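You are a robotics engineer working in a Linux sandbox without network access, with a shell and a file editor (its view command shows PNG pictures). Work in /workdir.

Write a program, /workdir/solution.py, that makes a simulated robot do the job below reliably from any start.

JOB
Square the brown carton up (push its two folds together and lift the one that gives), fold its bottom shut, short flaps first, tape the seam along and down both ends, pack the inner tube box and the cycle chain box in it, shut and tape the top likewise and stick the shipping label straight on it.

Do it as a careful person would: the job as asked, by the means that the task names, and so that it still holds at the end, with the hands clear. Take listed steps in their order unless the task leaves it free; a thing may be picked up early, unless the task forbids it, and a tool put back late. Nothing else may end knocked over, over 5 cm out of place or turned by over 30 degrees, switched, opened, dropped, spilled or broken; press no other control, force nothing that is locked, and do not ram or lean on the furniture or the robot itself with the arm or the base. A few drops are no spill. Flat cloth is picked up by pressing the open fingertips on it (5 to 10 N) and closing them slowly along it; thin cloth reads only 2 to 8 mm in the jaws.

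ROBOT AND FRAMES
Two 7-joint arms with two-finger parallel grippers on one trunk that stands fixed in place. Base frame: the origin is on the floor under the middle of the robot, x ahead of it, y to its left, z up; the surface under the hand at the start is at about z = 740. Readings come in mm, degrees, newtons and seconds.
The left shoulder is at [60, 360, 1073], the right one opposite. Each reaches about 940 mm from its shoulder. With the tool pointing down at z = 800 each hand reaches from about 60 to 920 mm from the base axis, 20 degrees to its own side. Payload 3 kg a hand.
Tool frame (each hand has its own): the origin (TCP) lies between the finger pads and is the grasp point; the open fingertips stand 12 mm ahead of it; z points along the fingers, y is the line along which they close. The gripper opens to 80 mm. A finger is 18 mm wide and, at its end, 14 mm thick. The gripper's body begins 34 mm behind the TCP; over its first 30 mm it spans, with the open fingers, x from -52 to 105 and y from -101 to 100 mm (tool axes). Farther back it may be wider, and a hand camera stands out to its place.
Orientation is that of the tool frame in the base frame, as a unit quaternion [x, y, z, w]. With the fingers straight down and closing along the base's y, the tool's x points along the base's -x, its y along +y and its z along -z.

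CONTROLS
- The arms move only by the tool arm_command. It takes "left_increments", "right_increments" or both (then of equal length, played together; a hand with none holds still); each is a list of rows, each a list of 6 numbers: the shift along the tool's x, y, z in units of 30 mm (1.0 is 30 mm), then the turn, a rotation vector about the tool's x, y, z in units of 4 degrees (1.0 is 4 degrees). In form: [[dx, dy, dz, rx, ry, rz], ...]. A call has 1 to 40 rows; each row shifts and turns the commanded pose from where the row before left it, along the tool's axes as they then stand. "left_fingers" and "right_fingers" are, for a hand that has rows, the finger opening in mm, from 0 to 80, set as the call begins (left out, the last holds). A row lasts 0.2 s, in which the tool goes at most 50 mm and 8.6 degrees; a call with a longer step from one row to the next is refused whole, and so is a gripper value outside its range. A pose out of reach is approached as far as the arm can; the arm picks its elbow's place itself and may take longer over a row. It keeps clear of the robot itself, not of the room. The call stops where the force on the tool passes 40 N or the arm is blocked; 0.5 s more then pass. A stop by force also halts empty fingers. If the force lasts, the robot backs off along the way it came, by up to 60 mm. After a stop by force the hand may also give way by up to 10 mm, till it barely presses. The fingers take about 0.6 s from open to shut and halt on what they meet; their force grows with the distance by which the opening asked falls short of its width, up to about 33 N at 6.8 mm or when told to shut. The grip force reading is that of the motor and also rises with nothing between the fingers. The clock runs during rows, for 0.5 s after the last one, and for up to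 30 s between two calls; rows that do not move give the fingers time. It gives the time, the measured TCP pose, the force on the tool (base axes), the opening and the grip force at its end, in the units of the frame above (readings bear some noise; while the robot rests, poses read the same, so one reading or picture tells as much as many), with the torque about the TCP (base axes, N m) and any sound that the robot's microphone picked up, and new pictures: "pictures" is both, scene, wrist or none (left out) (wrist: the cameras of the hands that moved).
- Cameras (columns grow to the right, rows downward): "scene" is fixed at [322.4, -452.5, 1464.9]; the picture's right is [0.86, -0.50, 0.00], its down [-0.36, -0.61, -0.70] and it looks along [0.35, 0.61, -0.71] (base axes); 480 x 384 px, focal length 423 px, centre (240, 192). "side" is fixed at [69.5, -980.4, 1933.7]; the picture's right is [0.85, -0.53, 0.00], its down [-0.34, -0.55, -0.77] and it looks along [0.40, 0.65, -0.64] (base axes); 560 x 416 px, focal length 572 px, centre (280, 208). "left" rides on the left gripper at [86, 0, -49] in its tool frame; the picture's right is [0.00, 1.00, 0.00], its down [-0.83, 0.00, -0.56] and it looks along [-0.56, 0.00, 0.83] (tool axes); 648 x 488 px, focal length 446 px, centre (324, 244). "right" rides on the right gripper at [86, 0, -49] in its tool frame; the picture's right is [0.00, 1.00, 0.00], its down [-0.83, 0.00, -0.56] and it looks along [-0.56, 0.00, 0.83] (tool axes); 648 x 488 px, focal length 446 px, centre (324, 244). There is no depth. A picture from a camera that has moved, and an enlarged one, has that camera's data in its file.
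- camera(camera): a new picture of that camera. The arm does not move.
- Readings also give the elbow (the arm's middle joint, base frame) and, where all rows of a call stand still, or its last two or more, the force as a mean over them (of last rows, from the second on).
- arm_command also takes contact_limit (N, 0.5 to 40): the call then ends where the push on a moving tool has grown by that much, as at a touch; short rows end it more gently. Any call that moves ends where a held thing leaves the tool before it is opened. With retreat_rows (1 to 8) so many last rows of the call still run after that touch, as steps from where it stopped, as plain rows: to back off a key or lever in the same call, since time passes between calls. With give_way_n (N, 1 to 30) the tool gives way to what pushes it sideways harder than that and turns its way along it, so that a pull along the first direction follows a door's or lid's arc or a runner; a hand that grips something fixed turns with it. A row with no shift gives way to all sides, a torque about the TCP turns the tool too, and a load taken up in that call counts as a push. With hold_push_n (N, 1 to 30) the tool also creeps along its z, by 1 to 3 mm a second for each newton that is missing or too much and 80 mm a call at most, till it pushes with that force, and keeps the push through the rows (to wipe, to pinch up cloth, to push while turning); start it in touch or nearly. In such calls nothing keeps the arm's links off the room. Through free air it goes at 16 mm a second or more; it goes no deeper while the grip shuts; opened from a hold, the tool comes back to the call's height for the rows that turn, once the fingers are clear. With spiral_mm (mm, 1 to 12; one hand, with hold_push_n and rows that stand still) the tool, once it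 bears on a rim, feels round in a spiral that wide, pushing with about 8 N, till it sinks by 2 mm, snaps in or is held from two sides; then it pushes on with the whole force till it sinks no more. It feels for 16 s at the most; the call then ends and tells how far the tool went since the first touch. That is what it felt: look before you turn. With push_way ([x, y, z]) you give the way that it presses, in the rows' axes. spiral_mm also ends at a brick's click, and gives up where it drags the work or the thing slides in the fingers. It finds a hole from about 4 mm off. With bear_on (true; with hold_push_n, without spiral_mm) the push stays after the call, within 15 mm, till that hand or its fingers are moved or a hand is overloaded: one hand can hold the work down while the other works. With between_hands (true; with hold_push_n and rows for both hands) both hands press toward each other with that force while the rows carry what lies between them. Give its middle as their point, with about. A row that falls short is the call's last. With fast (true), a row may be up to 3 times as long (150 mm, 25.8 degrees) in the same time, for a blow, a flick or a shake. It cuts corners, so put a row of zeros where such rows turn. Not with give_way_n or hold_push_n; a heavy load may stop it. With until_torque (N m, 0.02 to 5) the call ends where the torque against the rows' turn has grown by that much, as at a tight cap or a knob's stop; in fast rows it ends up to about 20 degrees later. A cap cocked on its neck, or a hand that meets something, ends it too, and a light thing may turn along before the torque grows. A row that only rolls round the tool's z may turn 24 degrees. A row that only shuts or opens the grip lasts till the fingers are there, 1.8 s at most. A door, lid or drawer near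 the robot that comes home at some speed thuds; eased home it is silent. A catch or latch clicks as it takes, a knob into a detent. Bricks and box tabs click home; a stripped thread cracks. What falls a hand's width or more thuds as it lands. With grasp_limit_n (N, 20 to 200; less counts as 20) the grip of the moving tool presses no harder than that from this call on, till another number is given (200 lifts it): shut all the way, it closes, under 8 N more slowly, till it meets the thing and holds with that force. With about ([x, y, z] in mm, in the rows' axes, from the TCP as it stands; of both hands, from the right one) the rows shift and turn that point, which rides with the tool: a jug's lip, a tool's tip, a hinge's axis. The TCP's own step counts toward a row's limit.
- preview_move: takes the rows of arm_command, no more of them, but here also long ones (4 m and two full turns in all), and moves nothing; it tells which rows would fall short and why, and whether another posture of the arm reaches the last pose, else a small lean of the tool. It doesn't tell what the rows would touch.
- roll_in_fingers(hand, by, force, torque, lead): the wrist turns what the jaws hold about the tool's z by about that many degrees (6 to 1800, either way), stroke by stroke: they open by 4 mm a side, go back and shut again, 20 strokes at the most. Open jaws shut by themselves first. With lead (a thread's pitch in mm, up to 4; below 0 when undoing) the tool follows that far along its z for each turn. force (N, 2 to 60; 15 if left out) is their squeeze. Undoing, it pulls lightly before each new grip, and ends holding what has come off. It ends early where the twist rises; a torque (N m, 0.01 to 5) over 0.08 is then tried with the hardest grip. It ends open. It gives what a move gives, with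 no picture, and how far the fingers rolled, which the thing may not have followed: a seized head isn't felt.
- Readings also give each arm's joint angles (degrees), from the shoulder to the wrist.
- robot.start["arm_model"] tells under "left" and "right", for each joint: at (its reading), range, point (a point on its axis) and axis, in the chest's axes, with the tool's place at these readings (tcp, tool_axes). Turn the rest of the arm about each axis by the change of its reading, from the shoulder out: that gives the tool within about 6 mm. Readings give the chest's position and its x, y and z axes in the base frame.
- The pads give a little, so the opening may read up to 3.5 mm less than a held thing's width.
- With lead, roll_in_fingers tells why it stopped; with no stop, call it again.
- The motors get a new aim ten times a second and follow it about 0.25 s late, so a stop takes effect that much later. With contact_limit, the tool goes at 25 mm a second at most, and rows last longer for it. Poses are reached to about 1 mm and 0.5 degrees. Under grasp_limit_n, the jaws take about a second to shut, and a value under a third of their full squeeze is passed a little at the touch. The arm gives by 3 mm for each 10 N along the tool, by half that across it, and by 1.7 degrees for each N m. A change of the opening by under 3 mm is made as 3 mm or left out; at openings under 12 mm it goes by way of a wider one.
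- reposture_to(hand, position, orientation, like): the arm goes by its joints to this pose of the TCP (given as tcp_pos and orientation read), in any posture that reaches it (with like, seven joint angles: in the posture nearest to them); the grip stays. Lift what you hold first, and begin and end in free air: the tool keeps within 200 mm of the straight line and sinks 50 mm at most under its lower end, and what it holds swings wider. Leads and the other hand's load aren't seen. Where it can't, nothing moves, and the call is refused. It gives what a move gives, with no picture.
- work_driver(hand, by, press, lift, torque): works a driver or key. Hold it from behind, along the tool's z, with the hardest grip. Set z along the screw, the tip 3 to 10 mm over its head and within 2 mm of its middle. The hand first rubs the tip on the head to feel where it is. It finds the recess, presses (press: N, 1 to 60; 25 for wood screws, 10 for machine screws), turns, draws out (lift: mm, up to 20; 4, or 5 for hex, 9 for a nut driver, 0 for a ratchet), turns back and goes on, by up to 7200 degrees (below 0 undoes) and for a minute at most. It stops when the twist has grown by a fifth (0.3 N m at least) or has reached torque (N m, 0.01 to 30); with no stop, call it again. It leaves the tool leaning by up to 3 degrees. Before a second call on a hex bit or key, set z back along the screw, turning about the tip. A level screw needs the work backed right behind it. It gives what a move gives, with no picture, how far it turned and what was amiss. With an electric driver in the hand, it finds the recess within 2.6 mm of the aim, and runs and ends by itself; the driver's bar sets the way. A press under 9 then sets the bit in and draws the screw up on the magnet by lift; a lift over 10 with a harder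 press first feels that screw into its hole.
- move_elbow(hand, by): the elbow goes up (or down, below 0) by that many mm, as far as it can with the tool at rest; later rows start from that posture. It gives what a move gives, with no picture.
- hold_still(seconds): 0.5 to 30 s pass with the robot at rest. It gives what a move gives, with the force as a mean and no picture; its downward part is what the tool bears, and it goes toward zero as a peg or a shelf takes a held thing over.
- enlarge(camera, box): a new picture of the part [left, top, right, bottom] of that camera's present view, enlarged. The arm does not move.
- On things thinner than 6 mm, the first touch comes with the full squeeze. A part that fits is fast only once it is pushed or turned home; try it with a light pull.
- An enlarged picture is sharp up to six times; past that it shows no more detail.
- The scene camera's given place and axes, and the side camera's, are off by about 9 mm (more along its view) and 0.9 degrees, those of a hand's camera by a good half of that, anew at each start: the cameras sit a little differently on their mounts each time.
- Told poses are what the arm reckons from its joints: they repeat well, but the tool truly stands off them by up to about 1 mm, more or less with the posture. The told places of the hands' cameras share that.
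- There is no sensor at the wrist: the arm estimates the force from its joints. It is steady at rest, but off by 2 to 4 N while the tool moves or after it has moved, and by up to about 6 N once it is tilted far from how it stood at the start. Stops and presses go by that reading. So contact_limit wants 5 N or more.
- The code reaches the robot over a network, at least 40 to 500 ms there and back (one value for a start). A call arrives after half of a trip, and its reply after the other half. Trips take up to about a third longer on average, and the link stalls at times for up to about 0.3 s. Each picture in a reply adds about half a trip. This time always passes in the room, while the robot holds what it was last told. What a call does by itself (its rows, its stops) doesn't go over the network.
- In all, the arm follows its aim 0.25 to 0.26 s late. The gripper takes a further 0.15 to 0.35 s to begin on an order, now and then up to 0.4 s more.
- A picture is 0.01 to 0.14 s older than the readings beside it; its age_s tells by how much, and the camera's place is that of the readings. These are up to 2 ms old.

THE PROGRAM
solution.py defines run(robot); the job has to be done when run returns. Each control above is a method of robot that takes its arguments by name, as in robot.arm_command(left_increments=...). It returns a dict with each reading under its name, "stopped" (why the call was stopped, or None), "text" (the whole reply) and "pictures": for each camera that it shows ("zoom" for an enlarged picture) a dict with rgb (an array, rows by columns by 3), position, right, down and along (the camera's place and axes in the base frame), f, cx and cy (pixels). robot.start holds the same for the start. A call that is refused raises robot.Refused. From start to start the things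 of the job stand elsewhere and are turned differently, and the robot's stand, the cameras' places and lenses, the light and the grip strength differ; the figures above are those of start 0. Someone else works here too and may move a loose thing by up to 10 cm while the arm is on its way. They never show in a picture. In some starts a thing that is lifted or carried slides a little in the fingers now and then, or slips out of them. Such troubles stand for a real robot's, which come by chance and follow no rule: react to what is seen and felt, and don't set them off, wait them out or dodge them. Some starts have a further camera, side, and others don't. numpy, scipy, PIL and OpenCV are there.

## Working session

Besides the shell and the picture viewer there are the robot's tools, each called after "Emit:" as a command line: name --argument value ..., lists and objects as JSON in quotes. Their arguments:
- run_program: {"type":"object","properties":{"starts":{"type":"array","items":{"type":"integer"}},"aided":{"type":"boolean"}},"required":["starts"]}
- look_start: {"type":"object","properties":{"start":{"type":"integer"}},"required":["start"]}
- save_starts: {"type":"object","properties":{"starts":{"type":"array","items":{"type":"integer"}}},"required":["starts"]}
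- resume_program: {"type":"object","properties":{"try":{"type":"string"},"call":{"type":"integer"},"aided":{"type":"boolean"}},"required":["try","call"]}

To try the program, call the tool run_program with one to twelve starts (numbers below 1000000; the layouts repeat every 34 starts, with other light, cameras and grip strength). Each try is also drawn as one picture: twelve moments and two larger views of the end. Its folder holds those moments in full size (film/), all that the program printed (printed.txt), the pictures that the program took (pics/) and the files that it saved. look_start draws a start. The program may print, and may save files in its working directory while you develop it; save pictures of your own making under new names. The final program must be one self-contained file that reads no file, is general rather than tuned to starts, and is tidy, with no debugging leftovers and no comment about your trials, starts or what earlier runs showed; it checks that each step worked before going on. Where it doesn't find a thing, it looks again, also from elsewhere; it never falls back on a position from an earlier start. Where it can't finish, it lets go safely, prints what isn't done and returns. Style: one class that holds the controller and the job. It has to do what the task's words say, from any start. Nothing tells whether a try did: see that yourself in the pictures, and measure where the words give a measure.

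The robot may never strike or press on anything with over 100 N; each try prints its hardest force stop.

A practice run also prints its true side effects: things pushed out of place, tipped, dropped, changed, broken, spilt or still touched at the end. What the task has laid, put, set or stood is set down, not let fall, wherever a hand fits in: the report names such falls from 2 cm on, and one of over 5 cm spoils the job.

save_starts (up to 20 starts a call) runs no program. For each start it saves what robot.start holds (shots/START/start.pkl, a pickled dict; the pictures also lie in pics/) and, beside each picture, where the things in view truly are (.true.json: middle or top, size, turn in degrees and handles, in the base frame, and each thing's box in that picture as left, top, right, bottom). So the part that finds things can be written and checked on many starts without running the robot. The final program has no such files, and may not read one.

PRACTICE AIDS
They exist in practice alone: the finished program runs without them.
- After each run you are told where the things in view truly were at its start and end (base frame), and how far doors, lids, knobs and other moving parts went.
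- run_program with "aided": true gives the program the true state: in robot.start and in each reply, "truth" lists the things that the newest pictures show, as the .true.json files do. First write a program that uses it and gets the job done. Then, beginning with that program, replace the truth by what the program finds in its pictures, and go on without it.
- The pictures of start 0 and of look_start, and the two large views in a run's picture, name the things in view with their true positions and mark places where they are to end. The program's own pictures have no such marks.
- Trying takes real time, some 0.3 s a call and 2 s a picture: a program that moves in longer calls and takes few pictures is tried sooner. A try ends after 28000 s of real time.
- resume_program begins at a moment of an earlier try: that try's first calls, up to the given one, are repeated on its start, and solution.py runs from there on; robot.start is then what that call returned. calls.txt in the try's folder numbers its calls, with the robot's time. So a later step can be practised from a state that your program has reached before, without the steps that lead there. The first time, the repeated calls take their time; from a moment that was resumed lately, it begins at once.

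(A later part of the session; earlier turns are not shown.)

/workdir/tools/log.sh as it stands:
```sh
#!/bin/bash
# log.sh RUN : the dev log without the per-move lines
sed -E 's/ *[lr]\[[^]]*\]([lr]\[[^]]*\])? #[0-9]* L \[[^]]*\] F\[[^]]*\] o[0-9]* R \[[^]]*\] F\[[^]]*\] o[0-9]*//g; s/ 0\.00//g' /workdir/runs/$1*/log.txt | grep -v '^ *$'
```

```bash
cd /workdir && tools/log.sh 098_start146 | sed -n '/packing the inner/,$p' | cut -c1-300; echo; tools/log.sh 098_start152 | sed -n '/packing the cycle/,/folding the top/p' | cut -c1-300
```

```text
== packing the inner tube box #269 t662 cpu136
<inner [ 2.2 -0.4] -0.6>  pack the inner tube box: 31/112 score 1 #279 {91/119}   !stop #283 L [597 390 805] F[-3  0  2] o70 R [ 280 -600 1270] F[1 0 1] o58
[] [-20.3  26.   15.1 130.8 -18.6  21.5 -79.3] [-37.7 -40.3  -6.2 126.   -4.   94.1 -42.7]
While packing the inner tube box, a move fell short: stopped in row 11 (left hand): the force on the tool passed its limit at 50 N (the readings are from after the stop); the commanded pose is now the measured one; looking again.
    C q0.81 standing (521,17|0.5) sh 87 [ 0  0  1 -1]  err [ 0.9 -0.5 -0.2] lw=92 rw=92 #292
== packing the inner tube box #292 t700 cpu138
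<inner [ 2.3 -0.6] -0.0>  pack the inner tube box: 31/112 score 1 #308 {107/119}   !stop #312 L [598 389 805] F[-4 -2  4] o70 R [ 281 -600 1270] F[1 0 0] o58
[] [-21.6  26.2  16.2 130.8 -19.5  21.3 -78. ] [-18.5 -42.8 -17.8 125.5 -12.1  95.8 -33. ]
While packing the inner tube box, a move fell short: stopped in row 11 (left hand): the force on the tool passed its limit at 47 N (the readings are from after the stop); the commanded pose is now the measured one; looking again.
    C q0.88 standing (521,17|-0.0) sh 87 [ 1 -2  2  4]  err [ 0.6 -0.1 -0.2] lw=92 rw=92 #320
== packing the inner tube box #320 t750 cpu141
<inner [ 2.3 -0.4] -0.1>
    C q0.90 standing (521,16|-0.4) sh 87 [1 0 0 1]  err [ 1.2  0.4 -0.2] lw=92 rw=92 #338
== packing the cycle chain box #338 t779 cpu143
<cycle [ 2.5 -0.6] -0.5>
    C q0.88 standing (522,17|-0.2) sh 88 [ 2 -1  1  0]  err [ 0.2 -0.5 -0.2] lw=92 rw=92 #352
== packing the inner tube box #352 t800 cpu145
<inner [ 2.5 -0.5] -0.2>  pack the inner tube box: 31/112 score 1 #367 {105/119}   !stop #371 L [598 390 805] F[-2  0  4] o70 R [ 281 -600 1270] F[ 0  0 -1] o58
[] [-20.3  26.   15.  131.  -18.2  20.8 -79. ] [-18.1 -42.9 -18.  125.5 -12.3  95.9 -32.6]
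While packing the inner tube box, a move fell short: stopped in row 11 (left hand): the force on the tool passed its limit at 47 N (the readings are from after the stop); the commanded pose is now the measured one; looking again.
    C q0.74 standing (520,18|0.7) sh 87 [0 1 1 2]  err [ 1.5 -1.2 -0.2] lw=92 rw=92 #379
    C q0.74 standing (520,18|0.7) sh 87 [0 1 1 2]  err [ 1.5 -1.2 -0.2] lw=92 rw=92 #379
== packing the inner tube box #379 t850 cpu148
<inner [1.9 0. ] -0.2>  pack the inner tube box: 3/112 score 0 #394 {118/119}   !stop #398 L [598 391 805] F[-3  0  3] o70 R [ 280 -601 1270] F[0 0 0] o58
[] [-20.3  26.1  15.1 130.7 -19.4  21.5 102.2] [-23.9 -41.9 -14.8 125.6  -9.9  95.2 -36. ]
While packing the inner tube box, a move fell short: stopped in row 11 (left hand): the force on the tool passed its limit at 47 N (the readings are from after the stop); the commanded pose is now the measured one; looking again.
    C q0.88 standing (520,17|0.2) sh 87 [0 2 2 3]  err [ 1.6 -0.7 -0.2] lw=92 #406
== packing the inner tube box #406 t896 cpu151
<inner [2.2 0.1] -0.3>  drag the inner tube box: 86/144 score 16 #418 {92/100}[l 5.1>9.7 +2mm o+0.1]<cycle chain box?>
    C q0.85 standing (521,17|0.4) sh 87 [ 0  0 -1 -1]  err [ 1.  -0.5 -0.2] lw=92 rw=92 #432
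== packing the inner tube box #432 t942 cpu156
<inner [ 1.7 -2.1] -0.6>  pack the inner tube box: 31/112 score 6 #444 {107/119}
    C q0.90 standing (520,18|0.0) sh 87 [-1  1  1  1]  err [ 1.6 -0.6 -0.2] lw=92 rw=92 #462
== packing the cycle chain box #462 t998 cpu159
<cycle [ 1.  -0.7] -0.7>  pack the cycle chain box: 0/56 score 19 #478 {94/108}
    C q0.98 standing (521,17|-0.3) sh 88 [ 1 -1  0  1]  err [ 0.9  0.  -0.2] lw=92 rw=92 #497
== folding the top's short flaps #497 t1064 cpu161
  fold the short flaps: 0/1 score 17 #500 {131/161}{171/180}
    C q0.92 standing (521,18|-0.6) sh 88 [ 1 -1 66 71]  err [ 0.7 -0.1 -0.2] ltf=68 lw=92 rtf=69 rw=92 #515
== folding the top's long flaps #515 t1105 cpu162
  fold the long flaps: 0/4 score 12 #518 {152/153}{206/223}
    C q0.88 standing (520,18|-0.8) sh 88 [55 53 81 84]  err [ 1.1  0.4 -0.2] Ktf=53 ftf=52 lw=92 rw=92 #550
== taping the top #550 t1192 cpu164
  turn the carton: 7/30 score 20 #552 {104/110}{141/141}   !stop #561 L [640 134 834] F[ 2  0 -2] o28 R [505 -93 831] F[ 1 -2 -2] o36
[] [ -5.   36.   27.6 109.5 -25.4  41.1 -71.1] [ 26.3  19.7   4.4 133.1  -4.2  27.7 -36.5]
While taping the top, a move fell short: stopped in row 20 (left hand): the held thing left the tool; the commanded pose is now the measured one; looking again.
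    C q0.97 standing (573,20|115.4) sh 88 [51 53 83 81]  err [ 0.9  0.6 -0.2] Ktf=53 ftf=52 lw=92 rw=92 #571
== taping the top #571 t1242 cpu172
  turn the carton: 3/30 score 19 #575 {119/126}{124/124}
    C q0.94 standing (562,20|84.1) sh 88 [54 52 82 84]  err [ 1.4 -1.  -0.2] Ktf=53 ftf=52 lw=92 rw=92 #593
== taping the top #593 t1285 cpu179
<tape  [-0.6  0. ] -0.3>  take the tape gun: 0/1 score 20 #604 {134/134}(h 3.0)  tape the seam: 0/9 score 11 #614 (gun [0.3 0.4 0.1])(h 3.3){243/278}[l 16.9>16.9 +0mm o-1.0](rip1)[r 6.8>6.8 +0mm o+0.2](rip1)(rip1)(rip1)[r 7.8>10.3 +1mm o+0.0](rip1)(rip6)(rip1)[l 23.6>23.6 +0mm o+0.2](rip1)[r 5.9>5.9
    C q0.91 standing (562,19|84.4) sh 88 [88 83 91 84]  err [ 1.5 -0.  -0.2] lw=92 rw=92 #654
== inspecting the top's tape #654 t1423 cpu183
 0.20/0.00 0.10/0.04 -0.06/0.17 -0.16/0.29 0.45/-0.05 0.44/-0.05 0.37/-0.07 0.36/-0.05 0.35/-0.06 0.40/-0.04 0.71/-0.21 0.73/-0.13
    C q0.86 standing (562,20|84.3) sh 88 [90 90 90 90]  err [ 1.5 -1.3 -0.2] lw=92 rw=92 #667
== taking the label #667 t1442 cpu183
<label [ 2.6 -2.3] -0.4>  take the label: 2/56 score 9 #674 {43/89}While taking the label, the label is not where it was; looking again.
    C q0.92 standing (562,20|84.3) sh 88 [90 90 90 90]  err [ 0.9 -1.  -0.2] lw=92 rw=92 #682
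== taking the label #682 t1464 cpu185
<label [ 2.8 -2.7] -0.2>  take the label: 2/56 score 9 #689 {38/88}  carry the label over: 2/4 score 9 #697 
    C q0.65 standing (563,20|84.8) sh 87 [90 90 90 90]  err [ 0.2 -1.4 -0.2] lw=92 rw=92 #705
    C q0.65 standing (563,20|84.8) sh 87 [90 90 90 90]  err [ 0.2 -1.4 -0.2] lw=92 rw=92 #705
== sticking the label on #705 t1507 cpu188
  carry the label over: 2/4 score 5 #705 
    TWIST 0.8 [-3.5  0.3 -0.4] sag [20.7] share 0.47 #711
  carry the label over: 2/4 score 5 #711 {188/189}  hold the label down: 2/4 score 4 #717 [r 10.0>10.0 +0mm o-0.4]== pressing the label down #725 t1542 cpu189
  press the label down: 0/8 score 20 #737 [l 7.7>11.0 +1mm o+0.1][l 12.3>12.3 +0mm o+0.1][l 14.5>10.4 -2mm o+0.3][l 9.8>9.8 +0mm o+0.3][l 12.2>12.2 +0mm o+0.3]LABEL 0.0 [36.4 22.5 20. ] -95.0
The job is done.

== packing the cycle chain box #430 t938 cpu183
<cycle [0.6 0.1] 0.0>  pack the cycle chain box: 7/56 score 20 #439 {100/101}   !stop #443 L [467 475 784] F[0 1 2] o72 R [ 472 -201 1115] F[ 0 -1  0] o40
[] [ 61.9  49.6 -65.5 143.2  79.2  44.9  47.3] [ -2.2 -23.5  16.3 136.7  23.2  64.4 -86.9]
While packing the cycle chain box, a move fell short: stopped in row 11 (left hand): the force on the tool passed its limit at 40 N (the readings are from after the stop); the commanded pose is now the measured one; looking again.
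<cycle chain box?>
    C q0.92 standing (472,58|0.4) sh 88 [2 1 1 0]  err [-0.6 -1.3 -0.2] rw=92 #452
== packing the cycle chain box #452 t975 cpu184
<cycle [0.2 0. ] -0.2>  pack the cycle chain box: 1/56 score 17 #464 {105/109}(thud1)
    C q0.90 standing (473,57|0.9) sh 87 [ 2  0  2 -1]  err [-0.7 -1.2 -0.2] lw=92 rw=92 #482
== folding the top's short flaps #482 t1032 cpu187
```

```bash
cd /workdir; wc -l src/*.py; cat src/1_head.py src/1b_looks.py
```

```text
   205 src/1_head.py
   100 src/1b_looks.py
   461 src/2_arm.py
   331 src/3_eyes.py
   281 src/4_script.py
   493 src/5_job.py
     3 src/9_tail.py
   130 src/dev.py
  2004 total
"""Make up a carton, pack two boxes in it, tape it shut and label it, with two arms.

Lengths are in mm, angles in degrees, forces in N. A pose is a 4 x 4 matrix. A script is a list
of steps, and a step holds way points for one hand or both and how to run through them. The
same script is first rated on a model of the arms and the room and then played on the robot.
"""
import collections
import contextlib
import functools
import itertools

import cv2
import numpy as np
from numpy.lib.stride_tricks import sliding_window_view
from scipy.sparse.csgraph import dijkstra
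from scipy.spatial.transform import Rotation

X, Y, Z = np.eye(3)
HANDS = ("left", "right")
OTHER = {"left": "right", "right": "left"}
TABLE = 740.0

FLAT = 370.3                     # the flat carton from fold to fold
UPTURNED, UPRIGHT = 163.0, 89.0  # the short flaps' creases over the table, either way up
SQUEEZE = 12.0                   # the force with which both hands carry the carton
NO_BALLS = np.zeros((0, 4))
HOLDS = [(25, 10), (25, 0), (70, 25)]
FOLDS = [(hand, side * X) for hand in HANDS for side in (1, -1)]

# Balls (x, y, z, radius) that fill a hand, in its tool frame: wrist, body, motor, camera.
HAND_BALLS = np.array(
    [[0, 0, -245, 50], [0, 0, -190, 50], [0, 0, -140, 46]]
    + [[0, y, z, 21] for y in (-81, -42, 0, 42, 81) for z in (-55, -88)]
    + [[-33, 0, -64, 21], [52, 0, -90, 20], [92, 0, -64, 20]], float)
ARM_RADII = np.array([90, 90, 75, 65, 62, 64, 64, 60, 58, 42, 42, 54, 54, 55], float)
WRIST = slice(7, 14)             # the balls of the forearm and the wrist


def vec(*numbers):
    return np.array(numbers, float)


def norm(v):
    return np.linalg.norm(v, axis=-1)


def unit(v):
    return v / np.maximum(norm(v), 1e-9)[..., None]


def sind(a):
    return np.sin(np.radians(a))


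def cosd(a):
    return np.cos(np.radians(a))


def wrap(a, period=360.0):
    return (a + period / 2) % period - period / 2


def shift(v):
    pose = np.eye(4)
    pose[:3, 3] = v
    return pose


def spin(axis, degrees, about=np.zeros(3)):
    pose = np.eye(4)
    pose[:3, :3] = Rotation.from_rotvec(unit(axis) * np.radians(degrees)).as_matrix()
    pose[:3, 3] = about - pose[:3, :3] @ about
    return pose


def frame(at, z, x):
    z = unit(z)
    x = unit(x - z * (z @ x))
    pose = shift(at)
    pose[:3, :3] = np.column_stack([x, np.cross(z, x), z])
    return pose


def frame_of(numbers):
    """The pose for a shift and a rotation vector."""
    pose = shift(numbers[:3])
    pose[:3, :3] = Rotation.from_rotvec(numbers[3:], degrees=True).as_matrix()
    return pose


def place(x, y, yaw, z=TABLE):
    return shift(vec(x, y, z)) @ spin(Z, yaw)


def heading(pose):
    return np.degrees(np.arctan2(pose[1, 0], pose[0, 0]))


def lean(at, way, degrees):
    """A hand leaning from straight down toward `way`, with its camera on the upper side."""
    way = unit(way)
    return frame(at, way * sind(degrees) - Z * cosd(degrees), way * cosd(degrees) + Z * sind(degrees))


def by_tip(pose):
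    """The hand moved so that the lower edge of its fingertips is where its grasp point was."""
    return pose @ shift(vec(7, 0, -11))


def pressing_at(at, way, degrees):
    """A hand leaning toward `way`, or away from it, whose fingertips touch a level top at that point."""
    return lean(at, way, degrees) @ shift(-(12.6 + abs(degrees) / 8) * Z)


def finger_balls(width):
    return np.array([[0, side * (width / 2 + out), z, radius]
                     for side in (1, -1) for out, z, radius in ((7, 3, 10), (12, -20, 14))])


def corners(low, high):
    return np.array(list(itertools.product(*zip(low, high))), float)


def outline_points(half):
    """Points along a rectangle about the origin in the plane z = 0."""
    ring = corners(-vec(*half), half)[[0, 1, 3, 2, 0]]
    points = np.concatenate([np.linspace(a, b, 14, endpoint=False) for a, b in zip(ring, ring[1:])])
    return np.column_stack([points, np.zeros(len(points))])


def distance(one, two):
    """How far two poses are apart, a degree counting as 3 mm."""
    turn = np.arccos(np.clip((np.sum(one[:3, :3] * two[:3, :3]) - 1) / 2, -1, 1))
    return norm(one[:3, 3] - two[:3, 3]) + 3 * np.degrees(turn)


def between(start, end, part):
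    """The pose that part of the way from one pose to another."""
    pose = shift(start[:3, 3] + part * (end[:3, 3] - start[:3, 3]))
    turn = Rotation.from_matrix(end[:3, :3] @ start[:3, :3].T).as_rotvec()
    pose[:3, :3] = Rotation.from_rotvec(part * turn).as_matrix() @ start[:3, :3]
    return pose


def inverse(pose):
    return np.linalg.inv(pose)


def carried(pose, points):
    return points @ np.swapaxes(pose[..., :3, :3], -1, -2) + pose[..., None, :3, 3].reshape(
        pose.shape[:-2] + (1,) * (np.ndim(points) > 1) + (3,))


def block(pose, low, high):
    """The six planes (outward normal, offset) of a box given in the frame `pose`."""
    normals = np.vstack([pose[:3, :3].T, -pose[:3, :3].T])
    return np.column_stack([normals, normals @ pose[:3, 3] + np.r_[high, -np.array(low, float)]])


def dense(way, step, turn):
    """Fill in way points (point, hand, 4, 4) so that no hand's step or turn is too large."""
    before, after = way[:-1], way[1:]
    turns = np.swapaxes(before[..., :3, :3], -1, -2) @ after[..., :3, :3]
    turns = Rotation.from_matrix(turns.reshape(-1, 3, 3)).as_rotvec().reshape(turns.shape[:-1])
    shifts = after[..., :3, 3] - before[..., :3, 3]
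    counts = np.maximum(norm(shifts) / step, np.degrees(norm(turns)) / turn).max(1)
    counts = np.maximum(1, np.ceil(counts)).astype(int)
    leg = np.repeat(np.arange(len(counts)), counts)
    part = np.concatenate([np.arange(1, n + 1) / n for n in counts])[:, None, None]
    out = before[leg]
    out[..., :3, 3] += shifts[leg] * part
    out[..., :3, :3] = out[..., :3, :3] @ Rotation.from_rotvec(
        (turns[leg] * part).reshape(-1, 3)).as_matrix().reshape(out[..., :3, :3].shape)
    return np.concatenate([way[:1], out])


def side_by_side(step, now):
    """The way points of a step for all hands in `now`; a hand with fewer waits at its last."""
    ways = [[pose] + list(step.get(hand, ())) for hand, pose in now.items()]
    length = max(2, *map(len, ways))
    return np.stack([way + way[-1:] * (length - len(way)) for way in ways], 1)


def placed(pose, script):
    return [{key: [pose @ p for p in value] if key in HANDS else value
             for key, value in step.items()} for step in script]


def timeline(script):
    """Each hand's poses all through a script, coarsely spaced and in step with each other."""
    now = {hand: next(step[hand][0] for step in script if hand in step)
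           for hand in HANDS if any(hand in step for step in script)}
    way = [np.stack(list(now.values()))[None]]
    for step in script:
        way.append(side_by_side(step, now)[1:])
        now = dict(zip(now, way[-1][-1]))
    way = dense(np.concatenate(way), 60, 12)
    travelled = np.cumsum(np.r_[0, np.maximum(
        norm(np.diff(way[..., :3, 3], axis=0)) / 30,
        np.abs(np.diff(way[..., :3, :3], axis=0)).max((-1, -2)) / 0.1).max(1)])
    keep = np.r_[True, np.diff(np.floor(travelled)) > 0]
    keep[-1] = True
    return dict(zip(now, np.swapaxes(way[keep], 0, 1)))



# What things look like, each in its own frame on the table: the convex parts of its outline
# (part, corner, 3), the colours inside it, points with the colour that they show (marks), and
# the boxes that the arms keep out of.

KINDS = ("table", "white", "card", "orange", "red", "blue", "dark", "hidden")
HIDDEN = KINDS.index("hidden")
# The first colours' log(red / green) and log(blue / green), less those of the table.
TINTS = np.array([[0, 0], [0.2, 0.17], [0.55, -0.3], [0.85, -0.7], [1.1, 0.05], [-0.3, 0.65]], np.float32)
CARD = ("card", "orange")
# How the carton may rest. Its own y runs along the seam and its z toward the flaps to fold next.
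ATTITUDES = {"standing": np.eye(4), "on its head": spin(Y, 180),
             "on its side": frame(np.zeros(3), -Y, Z), "on its end": frame(np.zeros(3), Y, X)}
LYING = ("on its side", "on its end")
# The tape gun's x runs from its handle to its nose, and its z is up as it lies.
ROLLER, HUB = vec(141, -50, 29), vec(36, 9.5, 51)
GUN_GRASP = lean(vec(-34, -17.5, 29), -X, 0)
GUN_BALLS = np.column_stack([
    carried(inverse(GUN_GRASP), np.array([[-140, -17, 29], [-90, -17, 29], [35, 10, 29], [135, -40, 29]])),
    [20, 20, 58, 32]])


def worth(colours, other):
    """What each kind of pixel counts for where one of `colours` is expected."""
    return np.array([1 if kind in colours else {"table": -1, "hidden": 0}.get(kind, other) for kind in KINDS],
                    np.float32)


def carton_parts(attitude, under, shear, *flaps):
    """The carton's four walls, the flaps to fold next (the long ones first) and the other flaps."""
    across = vec(sind(shear), -cosd(shear), 0)
    walls, upper, lower = [], [], []
    for angle, middle, run, half, crease in zip(flaps, (75 * across, -75 * across, 110 * Y, -110 * Y),
                                                (Y, -Y, -across, across), (110, 110, 75, 75), (45.5, 45.5, 42, 42)):
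        wall, hinge = frame(middle, Z, np.cross(run, Z)), vec(1.75, 0, crease)
        flap = corners((0, 3 - half, crease), (3.5, half - 3, crease + 75))
        walls.append(carried(wall, corners((0, -half, -crease), (3.5, half, crease))))
        upper.append(carried(wall @ spin(Y, -angle, hinge), flap))
        lower.append(carried(wall @ spin(X, 180) @ spin(Y, -under, hinge), flap))
    rest = ATTITUDES[attitude] @ spin(Z, 90 - shear if attitude == "on its end" else 0)
    parts = carried(rest, np.array(walls + upper + lower))
    return parts - Z * parts[:4 if attitude in LYING else 12, :, 2].min()


def hanging_label(sag):
    """The label in strips as it hangs from the fingers: y runs along it from the pinch, z out of its face."""
    along = np.linspace(0, 1, 6)[:, None]
    middle = 112 * along * Y - sag * along ** 2 * Z
    return np.array([[at + side * X for at in ends for side in (-38, 38)] for ends in zip(middle, middle[1:])])


def scatter(parts, spacing):
    """Points spread over convex parts, a little inside their edges."""
    parts = parts + 0.08 * (parts.mean(1, keepdims=True) - parts)
    points = ((parts[:, :, None] + parts[:, None]) / 2).reshape(-1, 3)
    return points[np.unique(np.round(points / spacing), axis=0, return_index=True)[1]]


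def patch(low, high, spacing):
    return np.array(list(itertools.product(*(np.linspace(a, b, int(round((b - a) / spacing)) + 1)
                                             for a, b in zip(low, high)))))


def arc(at, radius, first=0, last=315):
    angles = np.linspace(first, last, 8)
    return at + radius * np.column_stack([cosd(angles), sind(angles), np.zeros(8)])


def box_looks(colour, length, width, height):
    low, high = vec(-length / 2, -width / 2, 0), vec(length / 2, width / 2, height)
    one, band, two = (patch((6 - length / 2, part * width, height), (length / 2 - 6, part * width, height), 11)
                      for part in (-0.36, 0, 0.36))
    return dict(outline=corners(low, high)[None], colours=(colour, "white", "dark", "card"), boxes=[(low, high)],
                size=(length, width, height), marks=[(np.vstack([one, two]), (colour,)), (band, ("white", "dark"))])


# The boxes' looks as they lie flat and as they lie on a long side.
GOODS = {name: (box_looks(colour, length, width, height), box_looks(colour, length, height, width))
         for name, colour, length, width, height in (("inner tube box", "blue", 115, 52, 48),
                                                     ("cycle chain box", "orange", 100, 54, 32))}
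LOOKS = {
    **{name: ways[0] for name, ways in GOODS.items()},
    "label": dict(
        outline=corners((-38, -57, 75), (38, 57, 75))[None], colours=("white",),
        boxes=[((-60, -33, 0), (60, 85, 76)), ((-38, -57, 70), (38, -33, 76))],
        marks=[(patch((-33, -52, 75), (33, 52, 75), 16), ("white",)),
               (np.vstack([patch((-50, -25, 72), (-50, 75, 72), 14), patch((50, -25, 72), (50, 75, 72), 14),
                           patch((-40, 72, 72), (40, 72, 72), 14)]), ("dark",))]),
    "tape gun": dict(
        outline=np.array([corners((-153.5, -28, 15), (-24.5, -7.5, 39)), arc(HUB, 38, 0, 180), arc(HUB, 38, 180, 360)]),
        colours=("red",),
        boxes=[((-153, -28, 0), (-18, -6, 44)), ((60, -63, 0), (153, -15, 58)),
               ((-18, -21, 0), (89, 40, 58)), ((5, -44, 0), (66, 63, 58)), ((-7, -33, 0), (78, 52, 58))],
        marks=[(np.vstack([patch((-148, -17, 38), (-28, -17, 38), 10), arc(HUB, 30)]), ("red",)),
               (arc(HUB + 3 * Z, 46), CARD)]),
    "leaflet": dict(
        outline=carried(spin(Y, 35), corners((0, -210, 0), (1, 210, 320)))[None], colours=("white", "card"), boxes=[],
        marks=[(carried(spin(Y, 35), patch((0, -200, 10), (0, 200, 250), 50)), ("white",)),
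               (patch((-12, -200, 0), (-12, 200, 0), 20), ("table",))])}
```

```bash
cd /workdir; cat src/2_arm.py
```

```text
class CartonPacker:
    """The controller of both arms and the job."""

    def __init__(self, robot):
        self.robot = robot
        self.reading = robot.start
        self.arms = {hand: self.arm_model(robot.start, hand) for hand in HANDS}
        self.aim = {hand: self.tool(hand) for hand in HANDS}
        self.asked = dict.fromkeys(HANDS, 80.0)          # the openings last asked for
        self.strength = 20.0                             # the grip force, as far as it has shown
        self.load = dict.fromkeys(HANDS, NO_BALLS)
        self.busy = set()                                # hands that have to stay where they are
        self.mounts = dict.fromkeys(HANDS, np.eye(4))    # how each camera sits off its told place
        self.table_colour = {}
        self.room = {"table": np.array([[0, 0, 1, TABLE]])}
        self.edge = None                                 # the table's front edge, as a plane
        self.bench = None                                # the middle of the place to work at
        self.looks = dict(LOOKS)
        self.at = {}                                     # the things' poses
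        self.things = {}                                 # their convex solids
        self.doubted = np.eye(4)
        self.attitude, self.under, self.shear, self.flaps = "on its side", 0, 2.0, np.zeros(4)
        self.to_pack = list(GOODS)
        self.tape_laid = self.taped = self.labelled = False
        self.tries = 0                                   # at the present step
        self.gun_place = None                            # where the gun is to go back to
        self.label_grip = self.label_spot = None         # how the label is held, and where it was laid
        self.proven = {}                                 # postures that served each hand in each kind of script
        self.random = np.random.RandomState(0)

    # ------------------------------------------------------------------ readings and moves

    def tool(self, hand):
        pose = shift(self.reading[hand + "_tcp_pos"])
        pose[:3, :3] = Rotation.from_quat(self.reading[hand + "_orientation"]).as_matrix()
        return pose

    def joints(self, hand):
        return np.array(self.reading[hand + "_joint angles"], float)

    def opening(self, hand):
        return self.reading[hand + "_opening"]

    def note(self, reply):
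        self.reading = reply
        self.strength = max(self.strength, *(reply[hand + "_finger_force"] - 1 for hand in HANDS))
        if reply["stopped"]:
            self.aim = {hand: self.tool(hand) for hand in HANDS}
            for hand in HANDS:
                if "(%s hand): the held thing left" % hand in reply["stopped"]:
                    self.asked[hand] = max(self.asked[hand], 12)
                    self.busy, self.load[hand] = self.busy - {hand}, NO_BALLS
        return reply["stopped"]

    def move(self, step=30.0, turn=6.0, fingers=None, rest=0, touch=None, squeeze=None, grip=None, **ways):
        """Run through way points, `step` mm and `turn` degrees a row at the most.

        With `touch` the move may end at a push of that force. With `squeeze` both hands press
        toward each other. `grip` is the fingers' force from now on."""
        fingers = fingers or {}
        self.asked.update(fingers)
        hands = [hand for hand in HANDS if hand in ways or hand in fingers]
        way = dense(side_by_side(ways, {hand: self.aim[hand] for hand in hands}), step, turn)
        way = np.concatenate([way] + [way[-1:]] * rest)
        for first in range(0, len(way) - 1, 40):
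            part = way[first:first + 41]
            order = {hand + "_fingers": float(width) for hand, width in fingers.items()}
            if touch:
                order["contact_limit"] = float(touch)
            if grip:
                order["grasp_limit_n"] = float(grip)
            if squeeze:
                order.update(hold_push_n=float(squeeze), between_hands=True)
            for i, hand in enumerate(hands):
                rows = inverse(part[:-1, i]) @ part[1:, i]
                turns = Rotation.from_matrix(rows[:, :3, :3]).as_rotvec(degrees=True)
                order[hand + "_increments"] = np.hstack([rows[:, :3, 3] / 30, turns / 4]).tolist()
                self.aim[hand] = part[-1, i]
            stopped = self.note(self.robot.arm_command(**order))
            if stopped and touch and "as was asked" in stopped:
                return
            if stopped or "out of reach" in self.reading["text"]:
                self.aim.update({hand: self.tool(hand) for hand in hands})
                raise RuntimeError("a move fell short: %s" % (stopped or "out of reach"))

    def holds(self, hand):
        return self.asked[hand] == 0 and self.opening(hand) > 1.2

    def push(self, hand, force, way, before):
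        """Nudge a hand along `way` till it pushes with `force` more than in the reading `before`, or
        till its jaws give; returns the shift. A push across the gun is told best by its leverage."""
        lever = np.cross(self.tool(hand)[:3, :3] @ carried(inverse(GUN_GRASP), ROLLER), way) / 1000
        gauge, scale, stiffness = "_contact_force", way, 2.2
        if self.load[hand] is GUN_BALLS and abs(way[2]) < 0.5:
            gauge, scale, stiffness = "_ft_torque", lever / (lever @ lever), 1.0
        start, gone = self.aim[hand], 0.0
        for _ in range(6):
            missing = force - np.subtract(before[hand + gauge], self.reading[hand + gauge]) @ scale
            pried = self.holds(hand) and self.opening(hand) > before[hand + "_opening"] + 0.25
            if abs(missing) < 1.3 + force / 10 or (missing > 0 and (pried or gone >= 14)):
                break
            gone += np.clip(missing / stiffness, -4, 4)
            self.move(step=4, **{hand: [shift(gone * way) @ start]})
        return shift(gone * way)

    def play(self, script):
        """Run a script. A step with "push" ends at that force, and the hand's later steps are
        shifted to suit. A step with "holds" has to leave something in that hand."""
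        offsets = dict.fromkeys(HANDS, np.eye(4))
        try:
            for step in script:
                step = {key: [offsets[key] @ pose for pose in value] if key in HANDS else value
                        for key, value in step.items()}
                force, holder = step.pop("push", None), step.pop("holds", None)
                hand = "left" if "left" in step else "right"
                way, before = [self.aim[hand], *step.get(hand, ())], self.reading
                self.move(**step)
                if force:
                    offsets[hand] = self.push(hand, force, unit((way[-1] - way[-2])[:3, 3]), before) @ offsets[hand]
                if holder and not self.holds(holder):
                    raise RuntimeError("the %s hand is empty" % holder)
        except RuntimeError:
            self.back_off([hand for hand in HANDS if any(hand in step for step in script)])
            raise

    def back_off(self, hands):
        """After a mishap, set down what the hands hold (but for gun and label) and draw them clear."""
        def go(hand, way, **how):
            try:
                self.move(step=8, rest=3, **how, **{hand: [shift(way) @ self.tool(hand)]})
            except RuntimeError as trouble:
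                print("While backing off, %s" % trouble)

        for hand in hands:
            if not self.holds(hand):
                self.load[hand] = NO_BALLS
        for hand in [hand for hand in hands if self.load[hand] is NO_BALLS and hand not in self.busy]:
            if self.holds(hand):
                go(hand, (TABLE - self.tool(hand)[2, 3]) * Z, touch=8)
                go(hand, 0 * Z, fingers={hand: np.clip(self.opening(hand) + 14, 40, 80)})
                go(hand, -70 * self.tool(hand)[:3, 2])
            else:
                go(hand, 12 * Z - 55 * self.tool(hand)[:3, 2], fingers={hand: max(self.asked[hand], 20)})
        for hand in hands:
            go(hand, 100 * Z)

    def wait(self, seconds):
        self.note(self.robot.hold_still(seconds=seconds))

    # ------------------------------------------------------------------ the arms' model

    @staticmethod
    def arm_model(start, hand):
        told, chest = start["arm_model"][hand], np.array(start["chest position"])
        axes = unit(np.array(told["axis"], float))
        low, high = np.array(told["range"], float).T
        tool = shift(told["tcp"] + chest)
        tool[:3, :3] = Rotation.from_matrix(np.array(told["tool_axes"]).T).as_matrix()
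        seeds = low + (high - low) * (0.1 + 0.8 * np.random.RandomState(1).rand(64, 7))
        seeds = seeds * vec(0.6, 0.5, 0.6, 0, 1, 0.5, 1) + vec(0, 10, 0, 120, 0, 25, 0)
        return dict(at=np.array(told["at"]), low=low, high=high, points=told["point"] + chest,
                    axes=axes, cross=np.array([np.cross(np.eye(3), a) for a in axes]),
                    tool=tool, seeds=seeds)

    def forward(self, hand, q):
        """Tool poses, joint points and joint axes for rows of joint angles."""
        arm = self.arms[hand]
        angle = np.radians(q - arm["at"])[..., None, None]
        turns = np.eye(3) + np.sin(angle) * arm["cross"] + (1 - np.cos(angle)) * (arm["cross"] @ arm["cross"])
        points, axes = np.empty((2, len(q), 7, 3))
        points[:, 0], axes[:, 0], turn = arm["points"][0], arm["axes"][0], turns[:, 0]
        for j in range(1, 7):
            points[:, j] = points[:, j - 1] + turn @ (arm["points"][j] - arm["points"][j - 1])
            axes[:, j] = turn @ arm["axes"][j]
            turn = turn @ turns[:, j]
        tool = np.tile(np.eye(4), (len(q), 1, 1))
        tool[:, :3, :3] = turn @ arm["tool"][:3, :3]
        tool[:, :3, 3] = points[:, 6] + turn @ (arm["tool"][:3, 3] - arm["points"][6])
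        return tool, points, axes

    def solve(self, hand, target, q, rounds):
        """Least joint moves toward `target`, as the controller makes them, and what is left."""
        arm = self.arms[hand]
        for i in range(rounds + 1):
            tool, points, axes = self.forward(hand, q)
            off = target[..., :3, :3] @ np.swapaxes(tool[:, :3, :3], 1, 2)
            turn = (off - np.swapaxes(off, 1, 2))[:, [2, 0, 1], [1, 2, 0]] / 2
            turn = unit(turn) * np.arctan2(norm(turn), (np.einsum("nii->n", off) - 1) / 2)[:, None]
            miss = np.hstack([(target[..., :3, 3] - tool[:, :3, 3]) / 300, turn])
            if i == rounds:
                return q, norm(miss) * 300
            jacobian = np.concatenate([np.cross(axes, tool[:, None, :3, 3] - points) / 300, axes], 2)
            change = (jacobian @ np.linalg.solve(
                np.swapaxes(jacobian, 1, 2) @ jacobian + 1e-3 * np.eye(6), miss[..., None]))[..., 0]
            change /= np.maximum(1, 2 * np.abs(change).max(1))[:, None]
            q = np.clip(q + np.degrees(change), arm["low"], arm["high"])

    def hand_balls(self, hand):
        return np.vstack([HAND_BALLS, self.load[hand]])

    def balls(self, hand, q):
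        """Centres and radii of balls that fill the arm (first) and the hand with its load."""
        tool, points, axes = self.forward(hand, q)
        shoulder, upper, elbow, wrist = (points[:, j] for j in (1, 2, 3, 5))
        fore = wrist - axes[:, 4] * np.sum((wrist - elbow) * axes[:, 4], 1)[:, None]
        fork = 0.35 * fore + 0.65 * wrist
        arm = [shoulder + 70 * axes[:, 1], shoulder - 70 * axes[:, 1], shoulder - 150 * Z,
               0.55 * shoulder + 0.45 * upper, 0.2 * shoulder + 0.8 * upper,
               elbow + 50 * axes[:, 3], elbow - 50 * axes[:, 3], 0.72 * fore + 0.28 * wrist,
               0.5 * (fore + wrist), fork + 60 * axes[:, 5], fork - 60 * axes[:, 5],
               wrist + 72 * axes[:, 5], wrist - 72 * axes[:, 5], wrist]
        held = self.hand_balls(hand)
        return np.concatenate([np.stack(arm, 1), carried(tool, held[:, :3])], 1), np.r_[ARM_RADII, held[:, 3]]

    @staticmethod
    def gap(centres, radii, solids):
        """How far balls keep from convex solids, over the last axis of balls."""
        gaps = np.full(centres.shape[:-2], 200.0)
        for planes in solids:
            outside = (centres @ planes[:, :3].T - planes[:, 3]).max(-1)
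            gaps = np.minimum(gaps, (outside - radii).min(-1))
        return gaps

    @staticmethod
    def apart(one, two):
        """The gaps between all balls of one set and all of another."""
        squares = (np.sum(one[0] ** 2, -1)[..., None] + np.sum(two[0] ** 2, -1)[..., None, :]
                   - 2 * one[0] @ np.swapaxes(two[0], -1, -2))
        return np.sqrt(np.maximum(squares, 0)) - one[1][:, None] - two[1]

    def own_gap(self, centres, radii):
        """The gap of an arm to the room, of its hand to its own links and of its wrist to its shoulder."""
        def some(first, last):
            return centres[..., first:last, :], radii[first:last]

        links = len(ARM_RADII)
        return np.minimum.reduce([self.gap(*some(3, links), self.room.values()),
                                  self.apart(some(0, 9), some(links + 3, None)).min((-1, -2)) + 15,
                                  self.apart(some(0, 3), some(9, links + 3)).min((-1, -2)) - 8])

    def solids(self, ignore=()):
        return ([planes for name, planes in self.room.items() if name not in ignore]
                + [planes for name, solids in self.things.items() if name not in ignore for planes in solids])

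    # ------------------------------------------------------------------ planning

    def follow(self, hand, ways, q, solids, avoid):
        """The joint path along each way from a posture at its start, and the path's least margin."""
        arm, path, score = self.arms[hand], [], np.full(len(q), 20.0)
        for k in range(ways.shape[1]):
            before = q
            q, miss = self.solve(hand, ways[:, k], q, 3)
            centres, radii = self.balls(hand, q)
            gap = np.minimum.reduce([self.own_gap(centres, radii), self.apart((centres, radii), avoid).min((1, 2)),
                                     self.gap(centres[:, WRIST], radii[WRIST], solids)])
            score = np.minimum.reduce([
                score, np.minimum(q - arm["low"], arm["high"] - q).min(1), q[:, 3] - 35, gap / 2,
                (45 - np.abs(q - before).max(1)) / 1.5, 30 - 10 * miss])
            path.append(q)
        return np.stack(path, 1), score

    def postures(self, hand, ways, width, ignore, avoid, hints=()):
        """For each way, the best few joint paths along it, as (score, path), the best first."""
        held, solids, length = self.hand_balls(hand), self.solids(ignore), max(map(len, ways))
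        ways = np.array([np.concatenate([w] + [w[-1:]] * (length - len(w))) for w in ways])
        tips, worked_on = finger_balls(width), ("table", "carton") if self.taped else ("table",)
        room = np.minimum(
            self.gap(carried(ways, held[:, :3]), held[:, 3], solids),
            self.gap(carried(ways, tips[:, :3]), tips[:, 3], self.solids((*ignore, *worked_on))) + 5).min(1) / 2
        free, usable = hand not in self.busy, np.flatnonzero(room > -6)
        seeds = [*hints, *self.arms[hand]["seeds"][:max(15, 500 // max(len(usable), 1))]]
        seeds = [self.joints(hand)] + free * seeds
        starts, found = list(itertools.product(usable, seeds)), [[] for _ in ways]
        for _ in range(1 + free):
            if not starts:
                break
            index, q = map(np.array, zip(*starts))
            q, miss = self.solve(hand, ways[index, 0], q, 24)
            index = index[miss < 1]
            paths, scores = self.follow(hand, ways[index], q[miss < 1], solids, avoid)
            scores = np.minimum(scores, room[index])
            awkward = (norm(paths[:, 0] - self.joints(hand)) / 100
                       + np.maximum(0, np.abs(paths[:, 0, [0, 2]]) - 85).sum(1) / 15)
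            for i, score, path in zip(index, scores - awkward * np.clip(scores / 12, 0.1, 1), paths):
                found[i].append((score, path))
            found = list(map(self.best_few, found))
            starts = [(i, path[0] + 18 * self.random.randn(7)) for i, paths in enumerate(found)
                      for score, path in paths[:2] * 4 if -30 < score and paths[0][0] < min(room[i] - 2, 12)]
        return found

    @staticmethod
    def best_few(paths):
        kept = []
        for score, path in sorted(paths, key=lambda entry: -entry[0]):
            if len(kept) < 5 and all(np.abs(path[0] - other[0]).max() > 12 for _, other in kept):
                kept.append((score, path))
        return kept

    def rate(self, scripts, ignore=(), avoid=None):
        """For each script a score (above 0: it can be played) and the hands' joint paths."""
        lines = [timeline(script) for script in scripts]
        found = [{} for _ in lines]
        for hand in HANDS:
            users = [i for i, line in enumerate(lines) if hand in line]
            if not users:
                continue
            keep_off = avoid or (self.arms[OTHER[hand]]["points"][:1], vec(170))
            if OTHER[hand] in self.busy and OTHER[hand] not in lines[users[0]]:
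                keep_off = self.standing(OTHER[hand])
            widths = [step["fingers"][hand] for step in scripts[users[0]] if hand in step.get("fingers", ())]
            ways = [lines[i][hand] for i in users]
            width, hints = max(widths, default=self.opening(hand)), self.proven.get((hand, len(scripts[0])), ())
            for i, paths in zip(users, self.postures(hand, ways, width, ignore, keep_off, hints)):
                found[i][hand] = [(score, path[:len(lines[i][hand])]) for score, path in paths]
        rated = [self.best_pair(paths) for paths in found]
        for score, paths in sorted(rated, key=lambda entry: entry[0])[-3:]:
            for hand in paths if score > -2 else ():
                kind = hand, len(scripts[0])
                self.proven[kind] = [paths[hand][0], *self.proven.get(kind, ())][:5]
        return rated

    def best_pair(self, paths):
        best, links = (-99.0, None), len(ARM_RADII) + 3
        for choice in itertools.product(*paths.values()):
            score = min(s for s, _ in choice) + 0.02 * sum(s for s, _ in choice)
            chosen = {hand: path for hand, (_, path) in zip(paths, choice)}
            if len(chosen) == 2 and score > max(best[0], -10):
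                gaps = self.apart(*(self.balls(hand, path) for hand, path in chosen.items()))
                gaps[:, links:, links:] += 25
                score = min(score, gaps.min() / 2 + 0.05 * score)
            if score > best[0]:
                best = score, chosen
        return best

    def standing(self, hand):
        centres, radii = self.balls(hand, self.joints(hand)[None])
        return centres[0], radii

    def prepare(self, what, scripts, costs=0.0, ignore=()):
        """Choose among scripts, bring the hands to the start of the best and return its number."""
        for attempt in range(2):
            rated = self.rate(scripts, ignore)
            scores = np.array([score for score, _ in rated])
            order = [i for i in np.argsort(costs - scores + 1000 * (scores < 0)) if scores[i] > -2]
            for i in order[:4]:
                if self.bring(rated[i][1]):
                    return i
            if not order or attempt:
                raise RuntimeError("the arms find no way to " + what)
            for hand in sorted(set(HANDS) - self.busy):
                self.park(hand)

    def bring(self, paths):
        """Bring hands to the first postures of their paths, and an idle arm out of their way."""
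        for hand, path in paths.items():
            idle = OTHER[hand]
            if idle not in paths and idle not in self.busy:
                centres, radii = self.balls(hand, path)
                swept = centres.reshape(-1, 3), np.tile(radii, len(path))
                if self.apart(swept, self.standing(idle)).min() < 40:
                    self.park(idle, swept)
        waiting = {hand: path[0] for hand, path in paths.items()}
        for attempt in range(3):
            for hand in list(waiting) * 2:
                if hand in waiting and self.travel(hand, waiting[hand]):
                    del waiting[hand]
            if not waiting:
                return True
            blocker = OTHER[list(waiting)[attempt % len(waiting)]]
            if blocker not in self.busy and attempt < 2:
                self.park(blocker)
                if blocker in paths:
                    waiting[blocker] = paths[blocker][0]
        return False

    def park(self, hand, avoid=None):
        """Put a hand high up on its own side."""
        side = 1 if hand == "left" else -1
        spots = list(itertools.product((280, 420), (150, 300, 450, 600), (1120, 1270)))
        rated = self.rate([[{hand: [lean(vec(x, side * y, z), -X, 0)]}] for x, y, z in spots], avoid=avoid)
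        order = np.argsort([-score - (min(y, 450) + z - x) / 100 for (score, _), (x, y, z) in zip(rated, spots)])
        return any(rated[i][0] > 0 and self.travel(hand, rated[i][1][hand][0]) for i in order[:5])

    def route(self, hand, goal):
        """Postures to go through by straight joint moves, clear of everything; None if none."""
        arm, start = self.arms[hand], self.joints(hand)
        solids, other = self.solids(), self.standing(OTHER[hand])
        held = np.vstack([self.hand_balls(hand), finger_balls(self.opening(hand))])

        def gaps(q):
            centres, radii = self.balls(hand, q)
            ends = carried(self.forward(hand, q)[0], held[:, :3])
            return np.column_stack([
                self.own_gap(centres, radii), self.gap(centres[:, WRIST], radii[WRIST], solids),
                self.gap(ends, held[:, 3], solids), self.apart((centres, radii), other).min((1, 2))])

        at_start, at_goal = gaps(np.array([start, goal]))

        def clear(q):
            need = np.minimum(at_start + 0.3 * np.abs(q - start).max(1)[:, None],
                              at_goal + 0.3 * np.abs(q - goal).max(1)[:, None])
            return (gaps(q) > np.minimum(need - 4, 25)).all(1)

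        def free(a, b):
            return clear(np.linspace(a, b, int(np.abs(b - a).max() / 2.5) + 2)).all()

        if at_goal[3] < -3:
            return None
        if free(start, goal):
            return [start, goal]
        ends = np.array([start, goal])
        raised = [self.solve(hand, shift(up * Z) @ self.forward(hand, ends)[0], ends, 8)[0] for up in (70, 150, 260)]
        line = np.linspace(*raised[-1], 300)
        stops = np.vstack([*raised, line[::30], line + self.random.randn(300, 7) * self.random.uniform(5, 40, (300, 1))])
        stops = np.clip(stops, arm["low"] + 6, arm["high"] - 6)
        stops = np.vstack([ends, stops[clear(stops)]])
        lengths, checked = norm(stops[:, None] - stops) + 15, set()
        for _ in range(500):
            before, chain = dijkstra(lengths, indices=1, return_predecessors=True)[1], [0]
            while before[chain[-1]] >= 0:
                chain.append(before[chain[-1]])
            if chain[-1] != 1:
                break
            for i, j in zip(chain, chain[1:]):
                if (i, j) not in checked and not free(stops[i], stops[j]):
                    lengths[i, j] = lengths[j, i] = 0
                    break
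                checked.add((i, j))
            else:
                return list(stops[chain])
        return None

    def travel(self, hand, goal):
        """Go to a posture through free air; False if there is no way."""
        if np.abs(goal - self.joints(hand)).max() < 0.3:
            return True
        stops = self.route(hand, goal)
        if stops is None:
            return False
        legs = list(zip(stops, stops[1:]))
        # Long legs are run fast, which would turn the gun in a weak grip.
        longest = 50 if self.load[hand] is GUN_BALLS and self.strength < 31 else np.inf
        while legs:
            a, b = legs.pop(0)
            tools = self.forward(hand, np.linspace(a, b, 9))[0]
            line = tools[:, :3, 3]
            if (norm(line - np.linspace(line[0], line[-1], 9)).max() > 90 or np.abs(b - a).max() > 100
                    or line[:, 2].min() < min(line[0, 2], line[-1, 2]) - 25 or norm(line[-1] - line[0]) > longest):
                legs[:0] = [(a, (a + b) / 2), ((a + b) / 2, b)]
                continue
            try:
                stopped = self.note(self.robot.reposture_to(
                    hand=hand, position=line[-1].tolist(), like=b.tolist(),
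                    orientation=Rotation.from_matrix(tools[-1, :3, :3]).as_quat().tolist()))
            except self.robot.Refused:
                return False
            self.aim[hand] = self.tool(hand)
            if stopped:
                raise RuntimeError("a move through the air was stopped: " + stopped)
        return True
```

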